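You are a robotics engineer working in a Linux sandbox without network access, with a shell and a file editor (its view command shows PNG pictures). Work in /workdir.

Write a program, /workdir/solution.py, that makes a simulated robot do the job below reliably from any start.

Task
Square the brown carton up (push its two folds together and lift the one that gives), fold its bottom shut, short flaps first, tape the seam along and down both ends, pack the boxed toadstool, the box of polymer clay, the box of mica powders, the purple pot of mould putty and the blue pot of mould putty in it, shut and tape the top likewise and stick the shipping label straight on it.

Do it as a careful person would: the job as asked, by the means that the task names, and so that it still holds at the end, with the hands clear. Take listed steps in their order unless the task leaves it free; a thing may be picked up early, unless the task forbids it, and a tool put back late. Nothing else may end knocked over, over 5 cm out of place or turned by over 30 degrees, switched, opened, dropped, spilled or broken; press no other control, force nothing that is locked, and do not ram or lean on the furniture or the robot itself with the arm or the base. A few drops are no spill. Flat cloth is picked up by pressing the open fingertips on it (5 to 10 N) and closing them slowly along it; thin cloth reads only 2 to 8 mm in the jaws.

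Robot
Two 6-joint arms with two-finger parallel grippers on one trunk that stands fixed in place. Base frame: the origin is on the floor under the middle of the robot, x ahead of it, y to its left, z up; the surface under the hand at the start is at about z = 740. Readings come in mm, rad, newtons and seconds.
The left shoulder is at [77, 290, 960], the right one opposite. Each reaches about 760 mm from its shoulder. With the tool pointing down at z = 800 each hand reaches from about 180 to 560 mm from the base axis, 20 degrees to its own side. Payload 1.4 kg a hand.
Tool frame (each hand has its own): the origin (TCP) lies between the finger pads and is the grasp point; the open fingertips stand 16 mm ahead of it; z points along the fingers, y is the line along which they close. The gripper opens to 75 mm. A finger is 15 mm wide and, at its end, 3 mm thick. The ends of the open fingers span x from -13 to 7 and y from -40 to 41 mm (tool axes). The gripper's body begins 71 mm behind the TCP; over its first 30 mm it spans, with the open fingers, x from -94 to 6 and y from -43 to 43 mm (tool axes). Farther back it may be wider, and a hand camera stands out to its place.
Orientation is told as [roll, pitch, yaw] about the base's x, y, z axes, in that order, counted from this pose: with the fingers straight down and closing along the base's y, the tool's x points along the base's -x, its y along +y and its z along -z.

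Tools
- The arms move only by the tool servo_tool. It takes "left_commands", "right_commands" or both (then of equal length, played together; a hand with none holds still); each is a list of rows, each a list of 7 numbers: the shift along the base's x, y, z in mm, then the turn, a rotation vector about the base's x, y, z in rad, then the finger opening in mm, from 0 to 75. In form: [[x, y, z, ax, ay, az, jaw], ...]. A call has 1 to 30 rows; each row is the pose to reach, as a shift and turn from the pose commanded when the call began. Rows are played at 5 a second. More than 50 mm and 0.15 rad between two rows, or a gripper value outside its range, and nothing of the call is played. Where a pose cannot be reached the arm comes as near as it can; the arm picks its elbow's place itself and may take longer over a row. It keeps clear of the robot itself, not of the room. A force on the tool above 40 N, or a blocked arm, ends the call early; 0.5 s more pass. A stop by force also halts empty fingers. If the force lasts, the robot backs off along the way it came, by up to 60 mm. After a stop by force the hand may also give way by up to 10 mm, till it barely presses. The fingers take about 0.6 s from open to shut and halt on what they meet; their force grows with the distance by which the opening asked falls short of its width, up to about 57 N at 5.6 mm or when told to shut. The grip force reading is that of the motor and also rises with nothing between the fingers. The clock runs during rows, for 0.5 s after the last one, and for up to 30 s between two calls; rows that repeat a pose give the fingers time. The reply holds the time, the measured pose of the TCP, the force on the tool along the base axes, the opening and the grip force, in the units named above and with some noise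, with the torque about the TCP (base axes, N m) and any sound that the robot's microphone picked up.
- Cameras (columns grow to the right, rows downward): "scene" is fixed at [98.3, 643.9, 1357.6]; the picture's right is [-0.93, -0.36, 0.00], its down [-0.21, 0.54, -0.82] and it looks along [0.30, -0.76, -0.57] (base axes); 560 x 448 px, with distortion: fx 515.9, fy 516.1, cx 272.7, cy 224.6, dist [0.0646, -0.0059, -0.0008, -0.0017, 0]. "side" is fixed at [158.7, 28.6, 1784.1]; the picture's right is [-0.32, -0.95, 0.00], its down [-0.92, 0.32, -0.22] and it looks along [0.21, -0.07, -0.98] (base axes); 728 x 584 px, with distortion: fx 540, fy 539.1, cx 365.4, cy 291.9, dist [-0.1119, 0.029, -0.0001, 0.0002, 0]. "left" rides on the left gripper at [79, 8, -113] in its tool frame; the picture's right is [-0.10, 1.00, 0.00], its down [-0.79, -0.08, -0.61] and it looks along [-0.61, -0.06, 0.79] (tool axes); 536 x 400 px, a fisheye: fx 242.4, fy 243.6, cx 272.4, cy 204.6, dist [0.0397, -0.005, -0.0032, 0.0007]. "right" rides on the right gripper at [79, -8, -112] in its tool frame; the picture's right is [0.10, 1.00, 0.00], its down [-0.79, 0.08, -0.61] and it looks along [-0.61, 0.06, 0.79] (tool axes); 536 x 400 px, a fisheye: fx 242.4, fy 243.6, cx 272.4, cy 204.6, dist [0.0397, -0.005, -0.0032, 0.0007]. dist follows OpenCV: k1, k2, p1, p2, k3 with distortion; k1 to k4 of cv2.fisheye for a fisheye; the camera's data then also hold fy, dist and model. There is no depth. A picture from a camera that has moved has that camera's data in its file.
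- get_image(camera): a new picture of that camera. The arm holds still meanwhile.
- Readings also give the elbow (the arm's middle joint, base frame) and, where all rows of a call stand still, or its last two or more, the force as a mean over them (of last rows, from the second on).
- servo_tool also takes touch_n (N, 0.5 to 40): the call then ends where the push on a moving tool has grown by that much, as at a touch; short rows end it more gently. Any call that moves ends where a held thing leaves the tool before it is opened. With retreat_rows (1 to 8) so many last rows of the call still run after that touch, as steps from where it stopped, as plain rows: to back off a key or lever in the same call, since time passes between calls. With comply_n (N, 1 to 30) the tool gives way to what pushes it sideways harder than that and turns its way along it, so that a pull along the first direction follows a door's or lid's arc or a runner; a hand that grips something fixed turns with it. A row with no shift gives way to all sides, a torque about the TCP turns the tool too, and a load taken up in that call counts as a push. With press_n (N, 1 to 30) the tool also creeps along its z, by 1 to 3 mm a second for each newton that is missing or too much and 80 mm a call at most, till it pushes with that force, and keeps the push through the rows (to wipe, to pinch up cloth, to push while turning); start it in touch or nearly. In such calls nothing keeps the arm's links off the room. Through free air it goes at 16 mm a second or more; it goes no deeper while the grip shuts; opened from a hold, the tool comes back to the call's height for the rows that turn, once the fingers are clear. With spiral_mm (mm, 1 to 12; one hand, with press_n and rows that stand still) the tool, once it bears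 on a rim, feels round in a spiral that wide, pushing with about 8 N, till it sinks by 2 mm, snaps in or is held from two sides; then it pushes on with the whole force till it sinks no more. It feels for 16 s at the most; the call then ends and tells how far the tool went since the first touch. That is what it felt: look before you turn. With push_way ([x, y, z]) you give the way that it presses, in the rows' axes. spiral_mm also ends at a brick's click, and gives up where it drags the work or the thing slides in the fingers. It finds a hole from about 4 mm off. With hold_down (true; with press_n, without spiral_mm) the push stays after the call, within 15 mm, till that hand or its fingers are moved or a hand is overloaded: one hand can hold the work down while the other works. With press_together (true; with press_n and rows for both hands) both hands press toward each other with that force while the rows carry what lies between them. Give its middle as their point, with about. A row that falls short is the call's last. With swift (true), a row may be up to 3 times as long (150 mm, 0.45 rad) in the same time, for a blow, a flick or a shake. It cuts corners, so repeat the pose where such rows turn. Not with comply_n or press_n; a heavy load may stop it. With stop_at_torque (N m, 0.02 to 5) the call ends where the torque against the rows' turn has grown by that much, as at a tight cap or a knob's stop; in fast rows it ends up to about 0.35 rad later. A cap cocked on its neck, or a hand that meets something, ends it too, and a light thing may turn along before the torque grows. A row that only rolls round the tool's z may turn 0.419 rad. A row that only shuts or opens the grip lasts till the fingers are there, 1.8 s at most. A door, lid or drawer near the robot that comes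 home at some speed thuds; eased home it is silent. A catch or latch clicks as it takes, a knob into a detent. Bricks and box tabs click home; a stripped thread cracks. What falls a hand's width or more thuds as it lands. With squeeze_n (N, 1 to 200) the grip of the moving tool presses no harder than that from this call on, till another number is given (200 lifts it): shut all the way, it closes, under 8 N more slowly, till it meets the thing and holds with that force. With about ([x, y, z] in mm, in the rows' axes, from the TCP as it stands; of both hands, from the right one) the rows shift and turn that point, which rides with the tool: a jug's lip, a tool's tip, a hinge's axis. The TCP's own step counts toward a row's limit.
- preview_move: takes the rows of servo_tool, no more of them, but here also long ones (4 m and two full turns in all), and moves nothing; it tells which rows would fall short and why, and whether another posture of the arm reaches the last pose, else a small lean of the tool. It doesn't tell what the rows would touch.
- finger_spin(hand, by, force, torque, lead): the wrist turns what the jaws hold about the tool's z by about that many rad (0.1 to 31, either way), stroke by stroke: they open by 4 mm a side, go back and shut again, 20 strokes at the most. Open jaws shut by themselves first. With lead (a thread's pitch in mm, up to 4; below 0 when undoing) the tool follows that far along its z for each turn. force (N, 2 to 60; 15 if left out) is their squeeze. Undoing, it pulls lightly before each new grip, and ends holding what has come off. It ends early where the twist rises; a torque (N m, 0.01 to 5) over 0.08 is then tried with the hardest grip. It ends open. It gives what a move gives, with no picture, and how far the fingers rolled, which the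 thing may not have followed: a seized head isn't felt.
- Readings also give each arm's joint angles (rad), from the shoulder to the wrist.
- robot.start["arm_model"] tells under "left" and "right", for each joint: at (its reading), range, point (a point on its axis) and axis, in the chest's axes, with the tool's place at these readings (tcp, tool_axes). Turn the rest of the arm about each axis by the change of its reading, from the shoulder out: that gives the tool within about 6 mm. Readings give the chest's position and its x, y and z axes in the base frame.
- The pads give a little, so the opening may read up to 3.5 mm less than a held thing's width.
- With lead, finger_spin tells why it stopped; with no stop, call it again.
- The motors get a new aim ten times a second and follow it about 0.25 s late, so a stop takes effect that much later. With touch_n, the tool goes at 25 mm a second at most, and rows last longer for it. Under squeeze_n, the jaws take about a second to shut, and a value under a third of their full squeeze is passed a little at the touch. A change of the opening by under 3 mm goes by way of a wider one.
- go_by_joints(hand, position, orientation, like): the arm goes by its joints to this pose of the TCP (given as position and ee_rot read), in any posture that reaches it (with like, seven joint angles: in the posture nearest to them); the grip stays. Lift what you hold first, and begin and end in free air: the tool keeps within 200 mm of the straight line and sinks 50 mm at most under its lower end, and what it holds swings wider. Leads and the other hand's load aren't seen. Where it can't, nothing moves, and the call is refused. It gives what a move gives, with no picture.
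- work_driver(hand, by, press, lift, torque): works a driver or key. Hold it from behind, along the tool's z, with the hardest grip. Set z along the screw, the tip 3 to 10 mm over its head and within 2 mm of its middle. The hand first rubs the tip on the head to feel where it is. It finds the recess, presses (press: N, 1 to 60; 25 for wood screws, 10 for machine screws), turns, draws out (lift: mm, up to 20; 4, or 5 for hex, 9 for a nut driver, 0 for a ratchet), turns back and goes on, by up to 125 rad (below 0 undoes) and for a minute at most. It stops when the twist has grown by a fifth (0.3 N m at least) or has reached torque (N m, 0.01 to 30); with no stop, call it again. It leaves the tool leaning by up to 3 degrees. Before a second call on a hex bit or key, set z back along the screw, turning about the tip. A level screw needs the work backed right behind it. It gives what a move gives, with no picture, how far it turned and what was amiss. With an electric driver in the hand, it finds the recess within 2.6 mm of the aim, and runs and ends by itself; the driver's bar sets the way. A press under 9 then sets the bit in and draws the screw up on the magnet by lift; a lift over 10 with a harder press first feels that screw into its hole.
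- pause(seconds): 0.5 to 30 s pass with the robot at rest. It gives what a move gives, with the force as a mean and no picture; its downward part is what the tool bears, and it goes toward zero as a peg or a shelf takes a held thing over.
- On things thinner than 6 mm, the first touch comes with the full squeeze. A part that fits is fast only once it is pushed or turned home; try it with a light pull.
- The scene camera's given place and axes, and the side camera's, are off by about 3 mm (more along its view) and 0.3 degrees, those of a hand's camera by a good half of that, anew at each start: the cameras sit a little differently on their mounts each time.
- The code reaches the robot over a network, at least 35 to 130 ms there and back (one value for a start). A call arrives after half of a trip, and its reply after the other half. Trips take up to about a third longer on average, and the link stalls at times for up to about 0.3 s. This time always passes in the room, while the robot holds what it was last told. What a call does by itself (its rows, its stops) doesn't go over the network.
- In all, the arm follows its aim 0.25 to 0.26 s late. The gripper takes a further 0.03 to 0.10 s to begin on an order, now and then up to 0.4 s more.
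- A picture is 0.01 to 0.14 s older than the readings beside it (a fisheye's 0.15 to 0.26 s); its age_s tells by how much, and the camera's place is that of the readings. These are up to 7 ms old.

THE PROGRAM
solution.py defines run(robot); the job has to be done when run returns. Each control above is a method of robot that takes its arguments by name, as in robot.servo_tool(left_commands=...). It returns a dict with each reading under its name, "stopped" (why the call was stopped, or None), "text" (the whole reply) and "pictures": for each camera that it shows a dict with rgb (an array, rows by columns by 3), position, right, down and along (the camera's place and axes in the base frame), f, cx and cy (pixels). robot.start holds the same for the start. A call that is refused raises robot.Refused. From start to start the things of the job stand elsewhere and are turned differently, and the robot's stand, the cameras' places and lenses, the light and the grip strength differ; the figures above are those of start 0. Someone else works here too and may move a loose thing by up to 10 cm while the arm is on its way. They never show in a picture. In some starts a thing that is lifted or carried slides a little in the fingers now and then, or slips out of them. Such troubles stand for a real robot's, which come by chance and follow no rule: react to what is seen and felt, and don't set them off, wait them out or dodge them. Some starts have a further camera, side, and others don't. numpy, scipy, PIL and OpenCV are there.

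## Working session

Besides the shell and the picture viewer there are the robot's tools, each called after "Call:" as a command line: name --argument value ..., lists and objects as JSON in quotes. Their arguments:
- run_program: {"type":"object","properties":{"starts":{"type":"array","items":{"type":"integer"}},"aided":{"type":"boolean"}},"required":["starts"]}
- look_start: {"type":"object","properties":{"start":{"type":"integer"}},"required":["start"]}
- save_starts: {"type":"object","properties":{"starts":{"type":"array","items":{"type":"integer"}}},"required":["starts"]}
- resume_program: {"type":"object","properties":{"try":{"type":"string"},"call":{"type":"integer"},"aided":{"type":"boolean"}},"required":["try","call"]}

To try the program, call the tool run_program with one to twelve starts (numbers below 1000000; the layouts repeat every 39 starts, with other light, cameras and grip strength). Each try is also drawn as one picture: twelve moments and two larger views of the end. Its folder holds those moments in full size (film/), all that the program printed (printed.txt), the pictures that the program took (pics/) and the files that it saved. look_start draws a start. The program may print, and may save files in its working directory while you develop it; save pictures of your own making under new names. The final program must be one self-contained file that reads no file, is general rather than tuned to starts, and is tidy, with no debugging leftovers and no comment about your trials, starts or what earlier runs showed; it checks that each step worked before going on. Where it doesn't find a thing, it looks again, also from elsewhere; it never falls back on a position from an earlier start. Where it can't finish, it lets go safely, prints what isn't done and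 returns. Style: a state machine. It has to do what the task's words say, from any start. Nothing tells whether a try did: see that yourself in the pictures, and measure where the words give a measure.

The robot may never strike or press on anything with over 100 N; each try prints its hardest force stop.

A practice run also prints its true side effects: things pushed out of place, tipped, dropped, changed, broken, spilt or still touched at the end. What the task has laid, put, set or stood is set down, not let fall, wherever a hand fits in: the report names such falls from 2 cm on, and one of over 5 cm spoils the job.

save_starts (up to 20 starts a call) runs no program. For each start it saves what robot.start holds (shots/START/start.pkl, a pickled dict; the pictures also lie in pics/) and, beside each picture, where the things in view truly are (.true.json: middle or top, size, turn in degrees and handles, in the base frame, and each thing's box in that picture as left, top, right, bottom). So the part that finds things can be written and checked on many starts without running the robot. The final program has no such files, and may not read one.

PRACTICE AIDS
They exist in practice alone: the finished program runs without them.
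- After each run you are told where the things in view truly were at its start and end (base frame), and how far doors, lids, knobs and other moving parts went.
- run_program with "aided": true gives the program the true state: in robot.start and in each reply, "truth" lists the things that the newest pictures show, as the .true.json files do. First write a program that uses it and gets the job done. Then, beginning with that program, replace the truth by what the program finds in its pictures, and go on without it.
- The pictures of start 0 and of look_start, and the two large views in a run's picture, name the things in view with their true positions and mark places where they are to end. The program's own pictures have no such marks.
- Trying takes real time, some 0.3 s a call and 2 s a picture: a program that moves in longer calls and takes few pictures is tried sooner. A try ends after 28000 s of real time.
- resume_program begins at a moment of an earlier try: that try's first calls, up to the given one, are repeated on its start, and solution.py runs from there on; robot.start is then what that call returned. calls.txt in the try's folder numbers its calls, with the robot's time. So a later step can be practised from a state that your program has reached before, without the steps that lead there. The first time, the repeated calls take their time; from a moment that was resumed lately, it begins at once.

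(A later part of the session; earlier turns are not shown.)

```bash
cd /workdir; cat src/00* src/10* src/20*
```

```text
import math
from collections import namedtuple
from dataclasses import dataclass, replace

import cv2
import numpy as np
from scipy.spatial.transform import Rotation, Slerp

X, Y, Z = LEVEL = np.eye(3)
DOWN = np.diag([-1.0, 1.0, -1.0])
NO_PUSH = np.zeros(3)


class Trouble(Exception):
    """A step did not work out."""


# ---------------------------------------------------------------- geometry

def vec(*values):
    return np.array(values, float)


def norm(v):
    return np.linalg.norm(v, axis=-1)


def unit(v):
    v = np.asarray(v, float)
    return v / norm(v)[..., None]


def sin(degrees):
    return np.sin(np.radians(degrees))


def cos(degrees):
    return np.cos(np.radians(degrees))


def bearing(v):
    return math.degrees(math.atan2(v[1], v[0]))


def rot(v):
    """Rotation matrix of a rotation vector."""
    return cv2.Rodrigues(np.asarray(v, float))[0]


def rotvec(R):
    return Rotation.from_matrix(R).as_rotvec()


def turn(axis, degrees):
    return rot(unit(axis) * math.radians(degrees))


def about(axis, angle):
    """Rotations by angles in rad about the axis numbered 0, 1 or 2."""
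    i, j = (axis + 1) % 3, (axis + 2) % 3
    R = np.zeros(np.shape(angle) + (3, 3))
    R[..., axis, axis] = 1
    R[..., i, i] = R[..., j, j] = np.cos(angle)
    R[..., j, i] = np.sin(angle)
    R[..., i, j] = -R[..., j, i]
    return R


def tool_axes(z, y=None, x=None):
    """Tool orientation with the fingers along z, and y (or x) as near as can be to the one given."""
    z = unit(z)
    y = np.cross(z, x) if y is None else y
    y = unit(y - z * np.dot(y, z))
    return np.column_stack([np.cross(y, z), y, z])


def closing_along(line, step=6):
    """All tool orientations whose fingers close along a line."""
    first = tool_axes(np.cross(line, vec(0.3, 0.5, 0.8)), y=line)
    return np.array([turn(line, a) @ first @ turn(Z, b) for a in range(0, 360, step) for b in (0, 180)])


NUDGES = np.array([turn(turn(Z, a) @ X, b) for b in range(0, 60, 3) for a in range(0, 360, 20)])
ANY_WAY = Rotation.random(8000, random_state=1).as_matrix()


class Chain:
    """Kinematics of one arm: a turning base, three pitch joints, a wrist yaw and a roll. Takes arrays of poses."""
    JOINTS = [0, 1, 3, 4, 5, 6]
    SHOULDER, UPPER, FORE, LINK = 20.0, 264.0, vec(245, 0, 60), 74.0
    WRIST = vec(-44, 0, -166.3)
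    AHEAD = np.array([[0.0, 0, 1], [0, 1, 0], [-1, 0, 0]])

    def __init__(self, start, side):
        model = start["arm_model"][side]
        self.sign = 1 if side == "left" else -1
        self.base = vec(*model["point"][0][:2], model["point"][1][2]) + start["chest position"]
        low, high = np.array(model["range"])[self.JOINTS].T
        self.low = low + vec(0.1, 0.1, 0.36, 0.07, 0.1, 0.12)
        self.high = high - vec(0.1, 0.1, 0.1, 0.07, 0.1, 0.12)

    def forward(self, q):
        """The TCP, the tool's axes, and a point and the axis of each joint."""
        s = self.sign
        q = np.moveaxis(q, -1, 0)
        plane = about(2, -s * q[0])
        link = plane @ about(1, q[1] + q[2] + q[3] - math.pi / 2)
        hand = link @ about(2, s * (q[4] - math.pi / 2))
        R = hand @ about(0, -s * q[5]) @ self.AHEAD
        shoulder = self.base + self.SHOULDER * plane[..., 0]
        elbow = shoulder + self.UPPER * (plane @ about(1, q[1]))[..., 2]
        pitch = elbow + plane @ about(1, q[1] + q[2] - math.pi / 2) @ self.FORE
        wrist = pitch + self.LINK * link[..., 0]
        points = np.broadcast_arrays(self.base, shoulder, elbow, pitch, wrist, wrist)
        axes = np.broadcast_arrays(-s * Z, *[plane[..., 1]] * 3, s * link[..., 2], -s * hand[..., 0])
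        return wrist - R @ self.WRIST, R, np.stack(points, -2), np.stack(axes, -2)

    def inverse(self, p, R):
        """Joint angles for a pose of the TCP, whatever their limits; the elbow's goes below zero out of reach."""
        s = self.sign
        x, y, z = np.moveaxis(p + R @ self.WRIST - self.base, -1, 0)
        heading = np.arctan2(y, x)
        M = about(2, -heading) @ R @ self.AHEAD.T
        pitch = np.arctan2(-M[..., 2, 0], M[..., 0, 0])
        out = np.hypot(x, y) - self.SHOULDER - self.LINK * np.cos(pitch)
        up = z + self.LINK * np.sin(pitch)
        fore, crank = norm(self.FORE), math.atan2(self.FORE[2], self.FORE[0])
        c = (out * out + up * up - self.UPPER ** 2 - fore ** 2) / (2 * self.UPPER * fore)
        bend = np.arccos(np.clip(c, -1, 1)) - 2 * np.maximum(c - 1, 0)
        lift = np.arctan2(out, up) - np.arctan2(fore * np.sin(bend), self.UPPER + fore * np.cos(bend))
        return np.stack([-s * heading, lift, bend + crank, pitch - lift - bend - crank + math.pi / 2,
                         math.pi / 2 + s * np.arcsin(np.clip(M[..., 1, 0], -1, 1)),
                         -s * np.arctan2(-M[..., 1, 2], M[..., 1, 1])], -1)

    def slack(self, q):
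        """The least distance (rad) of any joint from its limits."""
        return np.minimum(q - self.low, self.high - q).min(-1)


class Block:
    """An oriented box of some colour."""
    SIGNS = np.array([(i, j, k) for i in (-1, 1) for j in (-1, 1) for k in (-1, 1)])

    def __init__(self, colour, centre, size, axes=LEVEL):
        self.colour, self.centre, self.half, self.axes = colour, np.array(centre, float), np.array(size, float) / 2, axes

    def beyond(self, local):
        return np.abs(local) - self.half

    def distance(self, points):
        """How far points lie outside it; below zero inside."""
        d = self.beyond((points - self.centre) @ self.axes)
        inside = np.minimum(np.maximum(np.maximum(d[..., 0], d[..., 1]), d[..., 2]), 0)
        np.maximum(d, 0, out=d)
        return np.sqrt(np.einsum("...i,...i", d, d)) + inside

    def corners(self):
        return self.centre + (self.SIGNS * self.half) @ self.axes.T

    def spans(self, origin, rays):
        """For each ray and each of the three limits the middle and half the length of the stretch within it."""
        return -origin / rays, self.half / np.abs(rays)

    def entry(self, origin, rays):
        """How far rays from one origin go till they meet it."""
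        middle, half = self.spans((origin - self.centre) @ self.axes, rays @ self.axes + 1e-9)
        first, last = (middle - half).max(-1), (middle + half).min(-1)
        return np.where((first < last) & (first > 0), first, np.inf)

    def outline(self):
        points, tangents = [], []
        for axis, half in zip(np.eye(3), self.half):
            count = int(math.sqrt(half) * 1.3) * (half > 5)
            for corner in self.SIGNS[self.SIGNS @ axis < 0] * self.half:
                points.append(corner + np.outer((2 * np.arange(count) + 1) / max(count, 1) * half, axis))
                tangents.append(np.tile(axis, (count, 1)))
        return np.concatenate(points), np.concatenate(tangents)

    def edges(self):
        """Points on its edges, and the edges' directions there."""
        points, tangents = self.outline()
        return self.centre + points @ self.axes.T, tangents @ self.axes.T


class Drum(Block):
    """A cylinder about its third axis."""

    def beyond(self, local):
        out = norm(local[..., :2]) - self.half[0]
        return np.stack([out, np.minimum(out, 0), np.abs(local[..., 2]) - self.half[2]], -1)

    def spans(self, origin, rays):
        middle, half = super().spans(origin, rays)
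        square = (rays[:, :2] ** 2).sum(-1, keepdims=True)
        middle[:, :2] = -(rays[:, :2] @ origin[:2, None]) / square
        half[:, :2] = np.sqrt(np.maximum(middle[:, :1] ** 2 - (origin[:2] @ origin[:2] - self.half[0] ** 2) / square, 0))
        return middle, half

    def outline(self):
        axes = about(2, np.radians(np.arange(0, 720, 12)))
        return axes[:, :, 0] * self.half[0] + np.outer(np.repeat((-1, 1), 30), self.half[2] * Z), axes[:, :, 1]


def all_of(sets):
    """Joins tuples of arrays part by part."""
    return [np.concatenate(part) for part in zip(*sets)]


def gaps(centres, radii, blocks):
    """For each ball the gap to the nearest block."""
    flat = centres.reshape(-1, 3)
    least = np.full(len(flat), 500.0)
    for block in blocks:
        np.minimum(least, block.distance(flat), out=least)
    return least.reshape(centres.shape[:-1]) - radii


def gaps_between(centres, radii, others, other_radii):
    """For each ball the gap to the nearest of some other balls."""
    square = ((centres ** 2).sum(-1)[..., None] + (others ** 2).sum(-1)[..., None, :]
              - 2 * centres @ np.swapaxes(others, -1, -2))
    return (np.sqrt(np.maximum(square, 0)) - other_radii).min(-1) - radii


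# ---------------------------------------------------------------- the arms

TIP, PAD = vec(-3, 0, 16), vec(-3, 0, 4)
# The hand as balls (x, y, z, radius) in the tool frame; a finger's y counts from its inner face.
FINGER = np.array([(-8, 2, 14, 2), (2, 2, 14, 2), (0, 3, 0, 4), (-1, 5, -15, 5), (-4, 8, -32, 8), (-8, 12, -54, 12),
                   (-20, 3, 1, 4), (-33, 4, -13, 5), (-46, 6, -28, 7), (-62, 10, -44, 10), (-83, 12, -57, 12),
                   (-18, 6, -20, 7), (-25, 10, -40, 10), (-45, 12, -55, 12)], float)
PALM = np.array([(x, y, -76, 12) for x in (-83, -58, -32, -6) for y in (-30, 30)]
                + [(-83, 0, -76, 12), (-6, 0, -76, 12), (-88, 0, -97, 12), (-45, 0, -105, 29), (-45, 0, -140, 29),
                   (-44, 0, -170, 29), (84, 8, -119, 16)] + [(x, 3 + x / 14, -121, 7) for x in range(-6, 66, 11)], float)


class Load:
    """What a hand carries: its mass in kg, where that acts, and its shape as balls, all in the tool frame."""

    def __init__(self, mass=0.0, middle=TIP, balls=()):
        self.mass, self.middle, self.balls = mass, middle, np.reshape(balls, (-1, 4))


class Arm:
    """One soft arm: its calibration, its shape, and the pose that it was last sent to."""
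    FRICTION = vec(4, 10, 9, 7, 8, 7) / 1000
    STIFFNESS = vec(80, 80, 80, 10, 10, 10)
    FLEX = vec(0, 1.4, 0.9, 3, 3, 0) / 1000
    PLAY = vec(2.5, 0.6, 0.3, 0.3, 1.3, 1) / 1000

    def __init__(self, start, side):
        self.side = side
        self.chain = Chain(start, side)
        self.sign, self.base = self.chain.sign, self.chain.base
        self.offset, self.way = np.zeros(6), np.zeros(6)
        self.load, self.point, self.push = Load(), TIP, NO_PUSH
        self.read(start)
        self.jaw = self.width
        self.rest_where_it_is()

    def read(self, reply):
        s = self.side
        self.q = np.array(reply[s + "_joint angles"])[Chain.JOINTS]
        self.read_pose = (np.array(reply[s + "_position"]),
                          Rotation.from_euler("xyz", reply[s + "_ee_rot"]).as_matrix() @ DOWN)
        self.force = np.array(reply[s + "_contact_force"])
        self.width = reply[s + "_grip_width"]

    def rest_where_it_is(self):
        self.sent, self.push = self.read_pose, NO_PUSH
        self.aim = self.true_angles()
        self.p, self.R = self.pose()

    def torques(self, q, push):
        """Joint torques (N m) from the arm's own weight, and from its load and from what it pushes on."""
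        p, R, o, axes = self.chain.forward(q)
        middles = np.array([(o[1] + o[2]) / 2, (o[2] + o[3]) / 2, (o[3] + o[4]) / 2, o[5], p + R @ vec(-44, 0, -100),
                            p + R @ self.load.middle, p + R @ self.point])
        forces = np.vstack([np.outer([1.3, 1.0, 0.45, 0.4, 0.6, self.load.mass], -9.8 * Z), -push])
        each = (np.cross(middles[:, None] - o, forces[:, None]) * axes).sum(-1) / 1000
        return np.tril(each[:5], 1).sum(0), each[5:].sum(0)

    def true_angles(self):
        return self.q + self.offset + self.FLEX * sum(self.torques(self.q, self.push)) - self.PLAY * self.way

    def pose(self, q=None):
        """Where the steered point truly is, and the tool's axes."""
        p, R = self.chain.forward(self.true_angles() if q is None else q)[:2]
        return p + R @ self.point, R

    def steer(self, point):
        """Make this point of the tool frame the one that waypoints refer to."""
        self.p, self.point = self.p + self.R @ (point - self.point), point

    def angles(self, p, R):
        return self.chain.inverse(p - R @ self.point, R)

    def slack(self, q):
        return self.chain.slack(q - self.offset)

    def eased(self, p, R):
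        """The pose, tilted no more than it takes to reach it."""
        return p, NUDGES[np.minimum(self.slack(self.angles(p, NUDGES @ R)), 0.01).argmax()] @ R

    def strain(self, q, push):
        """How far a push bends the arm; from 1 on, the robot takes it for blocked at the end of a call."""
        p, R = self.chain.forward(np.array([q, q - self.torques(q, push)[1] / self.STIFFNESS]))[:2]
        return max(norm(p[0] - p[1]) / 100, norm(rotvec(R[0] @ R[1].T)) / 0.3)

    def command(self, q, push):
        """The pose to send so that the arm truly comes to these angles and pushes there with that force."""
        self.way = np.clip(self.way + (q - self.aim) / 0.004, -1, 1)
        self.aim = q
        own, outer = self.torques(q, push)
        q = q - self.offset - self.FLEX * (own + outer) + (self.FRICTION + self.PLAY) * self.way - outer / self.STIFFNESS
        return self.chain.forward(np.clip(q, self.chain.low - 0.02, self.chain.high + 0.02))[:2]

    def hand_balls(self, jaw):
        finger = FINGER + vec(0, jaw / 2, 0, 0)
        return np.vstack([finger, finger * vec(1, -1, 1, 1), PALM * vec(1, self.sign, 1, 1), self.load.balls])

    def balls(self, q=None, jaw=None):
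        """Centres and radii of balls that fill the hand, its load and the arm."""
        p, R, o, axes = self.chain.forward(self.aim if q is None else q)
        hand = self.hand_balls(self.width if jaw is None else jaw)
        shoulder, elbow, pitch, wrist = np.moveaxis(o[..., 1:5, :], -2, 0)
        side = self.sign * axes[..., 4, :]
        crank = elbow + 0.24 * np.cross(pitch - elbow, axes[..., 2, :])
        limb = ([(wrist + 62 * side, 39), ((wrist + pitch) / 2 + 35 * side, 38), (pitch, 42), (elbow, 48)]
                + [(crank + t * (pitch - crank), 36) for t in (0, 0.2, 0.4, 0.6, 0.8)]
                + [(shoulder + t * (elbow - shoulder), 38) for t in (0.55, 0.78)])
        centres = np.concatenate([p[..., None, :] + hand[:, :3] @ np.swapaxes(R, -1, -2),
                                  np.stack([c for c, _ in limb], -2)], -2)
        return centres, np.r_[hand[:, 3], [r for _, r in limb]]

    def room_wanted(self):
        """The gap that each ball should keep: little at the fingertips, whose place is best known."""
        hand = self.hand_balls(0)
        return np.r_[np.clip(0.15 * norm(hand[:, :3] - self.point), 3, 16), np.full(11, 22)]

    def rate(self, points, axes, jaw, blocks, touched=(), others=None):
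        """Rates strokes, given as points (T, 3) or (N, T, 3) and tool axes (N, T, 3, 3): 1 is roomy, 0 just possible.

        The balls at the steered point may meet the touched blocks. others are balls (T, M, 3) with their radii."""
        q = self.angles(points, axes)
        score = self.slack(q).min(-1) / 0.25
        able = np.flatnonzero(score > 0)
        score[score <= 0] -= 100
        if len(able):
            centres, radii = self.balls(q[able], jaw)
            wanted = self.room_wanted()
            gap = gaps(centres, radii, blocks)
            far = wanted > 3
            gap[..., far] = np.minimum(gap[..., far], gaps(centres[..., far, :], radii[far], touched))
            if others is not None:
                gap = np.minimum(gap, gaps_between(centres, radii, *others) - 12)
            score[able] = np.minimum(score[able], (gap / wanted).min((-1, -2)))
        return np.minimum(score, 0.9 + 0.1 * score)

    def route(self, goal, jaw, blocks, others):
        """Joint angles to pass on the way to a goal so that the arm keeps clear."""
        start, steps = self.aim, np.linspace(0, 1, 9)[:, None]
        weights = vec(450, 450, 400, 260, 200, 120)

        def gap(q):
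            centres, radii = self.balls(q, jaw)
            return np.minimum(gaps(centres, radii, blocks), gaps_between(centres, radii, *others) - 12)

        at_ends = gap(np.array([start, goal]))

        def cost(vias):
            nodes = np.concatenate([np.tile(start, (len(vias), 1, 1)), vias, np.tile(goal, (len(vias), 1, 1))], 1)
            legs = np.diff(nodes, axis=1)
            q = (nodes[:, :-1, None] + steps * legs[:, :, None]).reshape(len(vias), -1, 6)
            wanted = np.minimum(at_ends[0] + 0.1 * norm((q - start) * weights)[..., None] - 2,
                                at_ends[1] + 0.1 * norm((q - goal) * weights)[..., None] - 2)
            lack = np.maximum(np.minimum(wanted, 28) - gap(q), 0).max(-1)
            return norm(legs * weights).sum(-1) + 60 * lack.max(-1) + 10 * lack.sum(-1), lack.max(-1)

        best = np.array([(2 * start + goal) / 3, (start + 2 * goal) / 3])
        (least,), (lack,) = cost(best[None])
        random = np.random.default_rng(0)
        ends = [self.pose(q) for q in (start, goal)]
        for attempt, spread in enumerate((110, 80, 50, 30, 20, 150, 60, 30, 15)):
            if lack < 1 or (attempt == 5 and lack < 12):
                break
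            vias = best + random.normal(size=(50, 2, 6)) * spread / weights * (random.random((50, 2, 1)) < 0.8)
            if attempt == 0:
                raised = [[self.angles(p + up * Z - back * R[:, 2], R) for p, R in ends]
                          for up in (0, 50, 100, 160, 230) for back in (0, 60, 130)]
                vias = np.concatenate([vias, raised])
            vias = np.clip(vias, self.chain.low + self.offset, self.chain.high + self.offset)
            costs, lacks = cost(vias)
            k = costs.argmin()
            if costs[k] < least:
                best, least, lack = vias[k], costs[k], lacks[k]
        if lack > 24:
            raise Trouble(f"the {self.side} arm finds no free way")
        return [*best, goal]


class Rig:
    """Both arms, moved together."""

    def __init__(self, robot):
        self.robot = robot
        self.left, self.right = self.arms = [Arm(robot.start, s) for s in ("left", "right")]

    def other(self, arm):
        return self.right if arm is self.left else self.left

    def take(self, reply):
        for arm in self.arms:
            arm.read(reply)
        return reply

    def wait(self, seconds):
        self.take(self.robot.pause(seconds=seconds))

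    def move(self, paths, speed=100, spin=0.5):
        """Straight moves. paths maps arms to waypoints (place, axes, jaw, push); what is None or left out stays."""
        rows = {arm: [] for arm in paths}
        last = {arm: (arm.p, arm.R, arm.jaw, arm.push) for arm in paths}
        for i in range(max(map(len, paths.values()))):
            goals, count = {}, 1
            for arm, path in paths.items():
                given = tuple(path[min(i, len(path) - 1)]) + (None,) * 4
                goal = goals[arm] = [old if new is None else new for old, new in zip(last[arm], given)]
                if i >= len(path) - 1:
                    goal[3] = goal[3] / max(1, arm.strain(arm.angles(*goal[:2]), goal[3]) / 0.85)
                count = max(count, math.ceil(5 * max(norm(goal[0] - last[arm][0]) / speed,
                                                     norm(rotvec(goal[1] @ last[arm][1].T)) / spin,
                                                     norm(goal[3] - last[arm][3]) / 6)))
            for arm, (p, R, jaw, push) in goals.items():
                p0, R0, jaw0, push0 = last[arm]
                for t in np.arange(1, count + 1) / count:
                    q = arm.angles(p0 + t * (p - p0), rot(t * rotvec(R @ R0.T)) @ R0)
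                    if arm.slack(q) < -0.08:
                        raise Trouble(f"the {arm.side} hand cannot reach {p.round()}")
                    rows[arm].append((q, jaw0 + t * (jaw - jaw0), push0 + t * (push - push0)))
            last = goals
        self.play(rows)

    def go(self, arm, p, R, jaw, blocks, speed=220):
        """Takes a hand to a pose through free air."""
        goal = arm.angles(p, R)
        if arm.slack(goal) < -0.08:
            raise Trouble(f"the {arm.side} hand cannot reach {p.round()}")
        rows, q0 = [], arm.aim
        for q in arm.route(goal, max(jaw, arm.width), blocks, self.other(arm).balls()):
            count = math.ceil(5 * max(norm(arm.pose(q)[0] - arm.pose(q0)[0]) / speed, norm(q - q0) * 250 / speed, 0.1))
            rows += [(q0 + t * (q - q0), jaw if rows else arm.jaw, NO_PUSH) for t in np.arange(1, count + 1) / count]
            q0 = q
        self.play({arm: rows})

    def play(self, rows):
        """Plays rows (joint angles, jaw, push), cut into calls that the robot accepts."""
        arms = list(rows)
        queue = list(zip(*[[arm.command(q, push) + (arm.strain(q, push), jaw) for q, jaw, push in rows[arm]]
                           for arm in arms]))
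        for arm in arms:
            q, arm.jaw, arm.push = rows[arm][-1]
            arm.p, arm.R = arm.pose(q)
        fine, before = [], [arm.sent for arm in arms]
        while queue:
            steps = [(row[0] - p, rotvec(row[1] @ R.T)) for row, (p, R) in zip(queue[0], before)]
            if any(norm(shift) > 48 or norm(twist) > 0.14 for shift, twist in steps):
                queue.insert(0, [(p + shift / 2, rot(twist / 2) @ R, *row[2:])
                                 for (shift, twist), (p, R), row in zip(steps, before, queue[0])])
            else:
                fine.append(queue.pop(0))
                before = [row[:2] for row in fine[-1]]
        while fine:
            count = next((i for i, pair in enumerate(fine) if i == 30
                          or any(norm(rotvec(row[1] @ arm.sent[1].T)) > 1.2 for row, arm in zip(pair, arms))), len(fine))
            if count < len(fine):
                count = next((i for i in range(count, 0, -1) if all(row[2] < 0.8 for row in fine[i - 1])), count)
            batch, fine = fine[:count], fine[count:]
            reply = self.take(self.robot.servo_tool(**{
                arm.side + "_commands": [np.r_[p - arm.sent[0], rotvec(R @ arm.sent[1].T), np.clip(jaw, 0, 75)].tolist()
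                                         for p, R, _, jaw in column] for arm, column in zip(arms, zip(*batch))}))
            for arm, row in zip(arms, batch[-1]):
                arm.sent = row[:2]
            note(self, reply, batch[-1])  # DEBUG
            if reply["stopped"]:
                for arm in arms:
                    arm.rest_where_it_is()
                raise Trouble(reply["stopped"])

cat: 'src/00*': No such file or directory
```

```bash
cd /workdir; cat src/30* src/40*
```

```text
# ---------------------------------------------------------------- the things of the job

TABLE = 740.0
LEFT, RIGHT, FAR, NEAR = range(4)
LYING, BOTTOM_UP, ON_ITS_BACK, UPRIGHT = 0, 90, 180, 270
DARK, TEAL, BROWN, ORANGE, YELLOW, RED, GREEN, BLUE, PURPLE, WHITE, UNSEEN = range(11)
TRUNK = [Block(DARK, (0, 0, 840), (240, 900, 120)), Block(DARK, (0, 0, 1200), (70, 70, 700))]


@dataclass
class Thing:
    """Something on the table. PARTS lists its solids: kind, colour, middle, size and orientation in its own frame."""
    x: float = 0.0
    y: float = 0.0
    heading: float = 0.0
    PARTS = ()

    @property
    def axes(self):
        return turn(Z, self.heading)

    def at(self, point):
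        return vec(self.x, self.y, TABLE) + point @ self.axes.T

    def solids(self, parts):
        axes = self.axes
        return [kind(colour, self.at(middle), size, axes @ own) for kind, colour, middle, size, own in parts]

    def looks(self):
        """The solids by which it is recognised."""
        return self.solids(self.PARTS)

    def blocks(self):
        """The solids that the arms keep clear of."""
        return self.looks()


class Table(Thing):
    """The table top, from its front left corner on."""
    PARTS = [(Block, TEAL, (330, -440, -0.5), (660, 880, 1), LEVEL)]

    def blocks(self):
        return self.solids([(Block, TEAL, (500, -900, -100), (1000, 1800, 200), LEVEL)])

    def margin(self, points):
        """How far points lie within its edges."""
        ahead, left, _ = np.moveaxis((points - self.at(NO_PUSH)) @ self.axes, -1, 0)
        return np.minimum(ahead, 440 - abs(left + 440))


class Leaflet(Thing):
    """The instructions on their stand."""
    PARTS = [(Block, WHITE, (-29, 0, 132.5), (2, 420, 297), turn(Y, 27))]


class Printer(Thing):
    """The label printer, from the middle of the label on it; the label's free end points against the heading."""
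    PARTS = [(Block, DARK, (26, 0, 37), (118, 120, 74), LEVEL), (Block, WHITE, (0, 0, 75), (114, 76, 1), LEVEL)]

    def blocks(self):
        return self.looks()[:1]


@dataclass
class Carton(Thing):
    """The opened carton: its middle, the heading of its length, the angle between its walls, its roll about its
    length, and how far the four flaps at its upper end are folded in."""
    corner: float = 90.0
    roll: float = LYING
    flaps: tuple = (0.0, 0.0, 0.0, 0.0)
    sealed: bool = False

    @property
    def axes(self):
        """Toward the left end, toward the bottom, and across."""
        return turn(Z, self.heading) @ turn(X, self.roll)

    @property
    def middle(self):
        below = 127 if self.roll < ON_ITS_BACK else 52.5
        return vec(self.x, self.y, TABLE + (75 * sin(self.corner) + 3.5) * abs(cos(self.roll)) + below * abs(sin(self.roll)))

    @property
    def up(self):
        """The direction toward the end that is worked on."""
        return self.axes[:, 1] * (1 if self.roll < ON_ITS_BACK else -1)

    @property
    def across(self):
        """The direction of the short walls."""
        return self.axes @ vec(-cos(self.corner), 0, sin(self.corner)) * (1 if self.roll < ON_ITS_BACK else -1)

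    def frame(self):
        """The middle of the upper end, the direction toward the left end, and that toward the far side."""
        t = self.axes[:, 0]
        return self.middle + 50.5 * Z, t, np.cross(t, Z)

    def side(self, k):
        """A wall's middle, its outward normal and its width."""
        t, bottom, _ = self.axes.T
        offset, along, width = (107 * t, self.across, 154) if k in (LEFT, RIGHT) else (77 * self.across, t, 214)
        offset = offset if k in (LEFT, FAR) else -offset
        out = np.cross(along, bottom)
        return self.middle + offset, out * np.sign(out @ offset), width

    def on_flap(self, k, angle, radius, gap=0.0):
        """A point on the middle line of an upper flap at that angle, and the flap's outward normal."""
        (middle, out, _), up = self.side(k), self.up
        normal = out * cos(angle) + up * sin(angle)
        hinge = middle + (47 if k in (LEFT, RIGHT) else 50.5) * up
        return hinge + radius * (up * cos(angle) - out * sin(angle)) + gap * normal, normal

    def walls(self):
        up, ends = self.up, (-127 if self.roll < ON_ITS_BACK else -50.5, 50.5)
        return [Block(BROWN, middle + np.mean(ends) * up, (4, np.ptp(ends), width),
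                      np.column_stack([out, up, np.cross(out, up)])) for middle, out, width in map(self.side, range(4))]

    def body(self):
        return self.walls() + [Block(BROWN, self.middle, (170, 101, 120), self.axes)]

    def flap(self, k, angle=None):
        middle, normal = self.on_flap(k, self.flaps[k] if angle is None else angle, 38)
        _, out, width = self.side(k)
        along = np.cross(self.up, out)
        return Block(BROWN, middle, (4, width - 6, 76), np.column_stack([normal, along, np.cross(normal, along)]))

    def boards(self):
        return self.walls() + [self.flap(k) for k in range(4)]

    def blocks(self):
        return self.boards() + self.body()[4:]

    def with_flap(self, k, angle):
        return replace(self, flaps=self.flaps[:k] + (angle,) + self.flaps[k + 1:])

    def sheared(self, corner, held):
        """What it becomes when the angle between its walls changes while one wall stays."""
        x, y, _ = self.middle + self.side(held)[0] - replace(self, corner=corner).side(held)[0]
        return replace(self, x=x, y=y, corner=corner)

    def on_the_way(self, goal, count):
        return [replace(self, **{name: getattr(self, name) * (1 - s) + getattr(goal, name) * s
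                                 for name in ("x", "y", "heading", "roll")}) for s in np.linspace(0, 1, count)]


class Flat(Thing):
    """The carton as it lies flat."""
    PARTS = [(Block, BROWN, (along, 0, height), size, turn(Y, slope))
             for along, height, slope, width, length in ((75, 1.8, 0, 210, 253), (-75, 10.5, 0, 210, 253),
                                                         (105, 7.9, 2, 150, 246), (-105, 4.4, 2, 150, 246))
             for size in ((width, 101, 3.5), (width - 7, length, 3.5))]

    def blocks(self):
        return self.solids([(Block, BROWN, (0, 0, 6), (362, 253, 12), LEVEL)])

    def opened(self, corner):
        """What it becomes when its right fold is raised."""
        x, y, _ = self.at((75 - 75 * cos(corner)) * X)
        return Carton(x, y, self.heading, corner)


class Gun(Thing):
    """The tape gun on its side. Its frame has the origin under the roll's middle, x along the handle toward the nose."""
    PARTS = [(Drum, ORANGE, (0, 0, 28), (112, 112, 48), LEVEL), (Drum, RED, (0, 0, 28), (73, 73, 50), LEVEL),
             (Block, RED, (-129, -27, 25), (122, 22, 32), LEVEL)]
    GRIP, ROLLER, WEIGHT = vec(-89, -27, 15), vec(105, -60, 28), vec(-19, -12, 29)
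    BALLS = np.array([(105, -60, 29, 27), (65, -40, 29, 27), (0, 0, 29, 58), (-130, -27, 29, 20), (-178, -27, 29, 20)], float)

    def blocks(self):
        return self.solids(self.PARTS[::2] + [(Block, DARK, (75, -44, 29), (92, 26, 58), turn(Z, -28))])


@dataclass
class Item(Thing):
    """A thing to be packed."""
    name: str = ""
    colour: int = RED
    size: tuple = ()
    level: float = TABLE

    @property
    def round(self):
        return self.colour in (BLUE, PURPLE)

    @property
    def top(self):
        return vec(self.x, self.y, self.level + self.size[2])

    def looks(self):
        return [(Drum if self.round else Block)(self.colour, self.top - self.size[2] / 2 * Z, self.size, self.axes)]


GOODS = [Item(name="box of polymer clay", colour=GREEN, size=(62, 54, 34)),
         Item(name="boxed toadstool", colour=RED, size=(72, 52, 42)),
         Item(name="box of mica powders", colour=YELLOW, size=(76, 36, 32)),
         Item(name="purple pot of mould putty", colour=PURPLE, size=(54, 54, 42)),
         Item(name="blue pot of mould putty", colour=BLUE, size=(54, 54, 42))]


# ---------------------------------------------------------------- seeing

# Typical tints: the logarithms of red and of blue over green, in light that gives the table the first teal.
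TINTS = {DARK: [(0, 0), (0.03, -0.07), (-0.08, 0.06)], TEAL: [(-0.2, -0.04), (-0.15, -0.05)],
         BROWN: [(0.13, -0.23), (0.18, -0.3), (0.26, -0.42)], ORANGE: [(0.35, -0.7), (0.4, -0.62), (0.48, -0.9)],
         YELLOW: [(0.19, -1), (0.13, -0.7), (0.08, -0.5)], RED: [(0.8, -0.15), (0.45, -0.08)],
         GREEN: [(-0.5, -0.45), (-0.3, -0.28)], BLUE: [(-0.55, 0.4), (-0.3, 0.27)], PURPLE: [(0.32, 0.55), (0.17, 0.3)]}
Matches = namedtuple("Matches", "index pixels normals due")


def sample(image, pixels, outside=0):
    """An image's values at pixels (rows, columns, 2)."""
    way = cv2.INTER_NEAREST if image.dtype == np.uint8 else cv2.INTER_LINEAR
    return cv2.remap(image, pixels.astype(np.float32), None, way, borderValue=outside)


class Camera:
    """A camera's lens and mount. error corrects the mount (mm, rad) and, for a hand's camera, the arm's joint angles."""

    def __init__(self, name, picture, arm=None):
        self.name, self.arm = name, arm
        self.f, self.centre = vec(picture["f"], picture.get("fy", picture["f"])), vec(picture["cx"], picture["cy"])
        self.dist = np.r_[picture.get("dist", []), np.zeros(5)][:5]
        self.fisheye = picture.get("model") == "fisheye"
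        self.light = vec(0, 0, 4.6)
        p = vec(*picture["position"])
        R = Rotation.from_matrix(np.column_stack([picture[k] for k in ("right", "down", "along")])).as_matrix()
        if arm:
            tcp, axes = arm.read_pose
            self.mount = axes.T @ (p - tcp), axes.T @ R
            self.spread, self.jitter = np.repeat((1.5, 0.003, 0.03, 0.03), 3), np.repeat((0.2, 0.0003, 0.0015, 0.002), 3)
        else:
            self.mount = p, R
            self.spread, self.jitter = np.repeat((3, 0.005), 3), np.repeat((0.2, 0.0003), 3)
        self.error = np.zeros(len(self.spread))
        self.shape = picture["rgb"].shape[1::-1]
        self.grid = self.rays(np.mgrid[1.5:self.shape[0]:4, 1.5:self.shape[1]:4].T)

    def place(self, q, error):
        """The camera's place and axes for joint angles without their offsets."""
        p, R = self.mount
        p, R = p + R @ error[:3], R @ rot(error[3:6])
        if self.arm:
            tcp, axes = self.arm.chain.forward(q + error[6:])[:2]
            return tcp + axes @ p, axes @ R
        return p, R

    def pixels(self, points):
        """Where points of the camera's frame appear; far outside the picture for what the lens cannot see."""
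        k, r = self.dist, norm(points[..., :2])[..., None] + 1e-9
        angle = np.arctan2(r, points[..., 2:])
        if self.fisheye:
            flat = points[..., :2] / r * angle * np.polyval(np.r_[k[3::-1], 1], angle ** 2)
        else:
            flat = points[..., :2] / r * np.tan(np.minimum(angle, 1))
            square = (flat ** 2).sum(-1, keepdims=True)
            flat = flat * (np.polyval((k[4], k[1], k[0], 1), square) + 2 * flat @ k[3:1:-1, None]) + square * k[3:1:-1]
        return np.where(angle < (1.4 if self.fisheye else 0.95), flat * self.f + self.centre, -1e4)

    def rays(self, pixels):
        flat = ((pixels - self.centre) / self.f).reshape(-1, 1, 2)
        if self.fisheye:
            flat = cv2.fisheye.undistortPoints(flat, LEVEL, self.dist[:4])
        else:
            flat = cv2.undistortPoints(flat, LEVEL, self.dist)
        return unit(np.insert(flat.reshape(pixels.shape), 2, 1, -1))


class View:
    """One picture, sorted into colours, and the place that it was taken from."""

    def __init__(self, camera, rgb, q, balls):
        self.camera, self.q, self.slip = camera, q, np.zeros(len(camera.error))
        self.settle()
        self.rgb = cv2.GaussianBlur(np.float32(rgb), (0, 0), 0.8) + 8
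        red, green, blue = np.moveaxis(np.log(self.rgb), -1, 0)
        tint = np.dstack([red - green, blue - green, (red + green + blue) / 3])
        table = tint[(norm(tint[..., :2] - camera.light[:2] - TINTS[TEAL][0]) < 0.1) & (tint[..., 2] > 3.9)]
        if len(table) > 3000:
            camera.light = np.median(table, 0) - (*TINTS[TEAL][0], 0)
        red, blue, bright = np.moveaxis(tint - np.float32(camera.light), -1, 0)
        self.colours = np.uint8(np.argmin([np.min([(red - r) ** 2 + (blue - b) ** 2 for r, b in tints], 0)
                                           for tints in TINTS.values()], 0))
        self.colours[(self.colours == DARK) & (bright > -0.15)] = WHITE
        centres, radii = (balls[0] - self.p) @ self.R, balls[1] + 8
        apart = norm(centres) > radii + 25
        arms = (camera.grid @ centres[apart].T > np.sqrt(norm(centres[apart]) ** 2 - radii[apart] ** 2)).any(-1)
        arms, rim = (cv2.resize(np.uint8(mask), camera.shape) > 0 for mask in (arms, camera.grid[..., 2] < 0.5))
        arms = cv2.erode(np.uint8(arms & np.isin(self.colours, (DARK, WHITE))), np.ones((3, 3)))
        self.colours[rim | (cv2.dilate(arms, np.ones((7, 7))) > 0)] = UNSEEN

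    def settle(self):
        self.p, self.R = self.camera.place(self.q, self.camera.error + self.slip)

    def pixels(self, points):
        return self.camera.pixels((points - self.p) @ self.R)

    def colours_at(self, points):
        return sample(self.colours, self.pixels(points.reshape(-1, *points.shape[-2:])), UNSEEN).reshape(points.shape[:-1])

    def sway(self):
        """How each of the camera's errors shifts and turns it."""
        error = self.camera.error + self.slip
        moved = [self.camera.place(self.q, error + step) for step in 1e-4 * np.eye(len(error))]
        return 1e4 * np.array([np.r_[p - self.p, (R @ self.R.T)[(2, 0, 1), (1, 2, 0)]] for p, R in moved]).T

    def cast(self, rays, solids):
        """The colour that each ray should meet, and how far away."""
        depths = np.array([solid.entry(self.p, rays) for solid in solids] + [np.full(len(rays), 1e5)])
        return np.array([solid.colour for solid in solids] + [UNSEEN])[depths.argmin(0)], depths.min(0)

    def match(self, points, tangents, colours, solids, reach):
        """Finds the picture's edges within so many pixels of where points on the edges of solids should appear."""
        pixels = self.pixels(points)
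        along = self.pixels(points + tangents) - pixels
        index = np.flatnonzero((self.colours_at(points) != UNSEEN) & (norm(along) > 0.15)
                               & (self.cast(unit(points - self.p), solids)[1] > norm(points - self.p) - 1))
        if not len(index):
            return Matches(index, pixels[index], pixels[index], 0)
        pixels, along, own = pixels[index], unit(along[index]), colours[index]
        normals = along[:, ::-1] * (1, -1)
        (back, back_depth), (front, front_depth) = (self.cast(self.camera.rays(pixels + s * normals) @ self.R.T, solids)
                                                    for s in (-0.3, 0.3))
        normals[front == own] *= -1
        outer = np.where(front == own, back, front)
        border = (back == own) != (front == own)
        steps = np.arange(-reach - 4, reach + 5)
        line = pixels[:, None] + steps[:, None] * normals[:, None]
        seen = sample(self.colours, line, UNSEEN)
        profile = sum(sample(self.rgb, line + s * along[:, None]) for s in (-1.5, 0, 1.5)) / 3
        slope = norm(np.gradient(profile, axis=1))[:, 3:-3]
        inside = (seen[:, :-6] == own[:, None]) | (seen[:, 1:-5] == own[:, None])
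        beyond = seen[:, 6:]
        fits = inside & (beyond != own[:, None]) & (beyond != UNSEEN)
        worth = fits * np.sqrt(slope) * (1 + (beyond == outer[:, None])) / (1 + (steps[3:-3] / reach) ** 2 / 2)
        peak = (slope * (abs(steps[3:-3] - steps[3 + worth.argmax(1), None]) <= 2)).argmax(1)
        weights = slope * (abs(steps[3:-3] - steps[3 + peak, None]) <= 2)
        weights = np.maximum(weights - 0.5 * weights.max(1, keepdims=True), 1e-9)
        found = pixels + normals * (weights @ steps[3:-3] / weights.sum(1))[:, None]
        good = border & (worth.max(1) > 1.3) & (abs(steps[3 + peak]) <= reach)
        return Matches(index[good], found[good], normals[good], (border & (good | (outer != UNSEEN))).sum())


def search(thing, views, reach, turns, allowed=None):
    """The place within reach, and the turn, at which a thing's colours agree best with the pictures."""
    step, turned = 4.0, [replace(thing, heading=thing.heading + angle) for angle in turns]
    corners = np.concatenate([solid.corners() for solid in thing.looks()]) - (thing.x, thing.y, 0)
    size, (low, high) = int(norm(corners[:, :2]).max() / step) + 4, np.percentile(corners[:, 2], (0, 100))
    near, wide = (np.insert(step * np.mgrid[-n:n + 1, -n:n + 1].T + (thing.x, thing.y), 2, 0, -1)
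                  for n in (size, size + int(reach / step)))
    scores = 0
    for level in np.linspace(high - 1, low + 1, min(4, 1 + int((high - low) / 20))):
        seen = np.array([view.colours_at(wide + level * Z) for view in views])
        for colour in {solid.colour for solid in thing.looks()}:
            votes = np.full(UNSEEN + 1, -1, np.float32)
            votes[[DARK, WHITE, UNSEEN, colour]] = -0.1, 0, -0.1, 1
            evidence, masks = votes[seen].mean(0), []
            for pose in turned:
                gap = gaps(near + level * Z, 0, [solid for solid in pose.looks() if solid.colour == colour])
                masks.append(np.float32((gap < 3) - 0.5 * (abs(gap - 10) < 5)))
            scores = scores + np.array([cv2.matchTemplate(evidence, mask, cv2.TM_CCORR) for mask in masks])
    places = wide[size:-size, size:-size]
    if allowed:
        scores[:, ~allowed(places)] = -np.inf
    k, i, j = np.unravel_index(scores.argmax(), scores.shape)
    return replace(turned[k], x=places[i, j, 0], y=places[i, j, 1])


def edges_of(things):
    solids = [solid for thing in things for solid in thing.looks()]
    edges = [solid.edges() for solid in solids]
    return *all_of(edges), np.repeat([solid.colour for solid in solids], [len(points) for points, _ in edges])


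def fit(things, views, scenery=(), reaches=(10, 6, 3, 2), calibrate=False, **spreads):
    """Lays the edges of things on those in the pictures. spreads tell which fields may change, and by about how much.

    Gives the things, and for each picture how many edge points were found and how many should have been."""
    free = [(i, name, spread) for i in range(len(things))
            for name, spread in {"x": 30, "y": 30, "heading": 15, **spreads}.items()]
    cameras = list(dict.fromkeys(view.camera for view in views)) if calibrate else []
    scales = [vec(*[spread for *_, spread in free])] + [c.spread for c in cameras] + [view.camera.jitter for view in views]
    cuts = np.cumsum([0] + [len(scale) for scale in scales])
    columns = {owner: slice(a, b) for owner, a, b in zip([None, *cameras, *views], cuts, cuts[1:])}
    values = np.concatenate([np.zeros(len(free))] + [c.error for c in cameras] + [view.slip for view in views])

    def changed(change):
        result = list(things)
        for (i, name, _), amount in zip(free, change):
            result[i] = replace(result[i], **{name: getattr(things[i], name) + amount})
        return result

    for reach in reaches:
        edges = edges_of(changed(values))
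        solids = [solid for thing in (*changed(values), *scenery) for solid in thing.looks()]
        matches = [view.match(*edges, solids, reach) for view in views]
        motion = np.dstack([edges_of(changed(values[:len(free)] + step))[0] - edges[0] for step in 0.01 * np.eye(len(free))])
        rows, misses = [], []
        for view, (index, pixels, normals, _) in zip(views, matches):
            points, row = edges[0][index], np.zeros((len(index), len(values)))
            slopes = ((view.pixels(points + LEVEL[:, None]) - view.pixels(points)) * normals).sum(-1).T
            row[:, columns[None]] = 100 * np.einsum("ni,nik->nk", slopes, motion[index])
            row[:, columns[view]] = -np.hstack([slopes, np.cross(points - view.p, slopes)]) @ view.sway()
            if calibrate:
                row[:, columns[view.camera]] = row[:, columns[view]]
            rows.append(row)
            misses.append(((pixels - view.pixels(points)) * normals).sum(-1))
        A, miss, prior, step = np.vstack(rows), np.concatenate(misses), np.concatenate(scales) ** -2.0, 0 * values
        for tolerance in np.geomspace(reach, 0.7, 6):
            weights = 0.3 / (1 + ((miss - A @ step) / tolerance) ** 2)
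            step = np.linalg.solve(A.T * weights @ A + np.diag(prior), A.T @ (weights * miss) - prior * values)
        values = values + step
        for camera in cameras:
            camera.error = values[columns[camera]]
        for view in views:
            view.slip = values[columns[view]]
            view.settle()
    return changed(values), np.array([((abs(miss - row @ step) < 1.5).sum(), match.due)
                                      for miss, row, match in zip(misses, rows, matches)])


class Eyes:
    """All cameras."""

    def __init__(self, rig):
        self.rig = rig
        self.cameras = {name: Camera(name, picture, getattr(rig, name, None))
                        for name, picture in rig.robot.start["pictures"].items()}

    def look(self, *arms, fixed=True):
        """New pictures from the cameras of these arms, and from the fixed ones."""
        self.rig.wait(0.5)
        balls = all_of(arm.balls(arm.true_angles()) for arm in self.rig.arms)
        return [View(camera, self.rig.robot.get_image(camera=name)["pictures"][name]["rgb"],
                     camera.arm and camera.arm.true_angles() - camera.arm.offset, balls)
                for name, camera in self.cameras.items() if (camera.arm in arms if camera.arm else fixed)]

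    def vantages(self, arm, target, nearest, farthest):
        """For each of ANY_WAY a place of the hand from which its camera sees a point over the fingers, and the camera's."""
        p, R = self.cameras[arm.side].mount
        eyes = target - np.linspace(nearest, farthest, len(ANY_WAY))[:, None] * (ANY_WAY @ R @ vec(0, -sin(26), cos(26)))
        return eyes + ANY_WAY @ (arm.point - p), eyes
```

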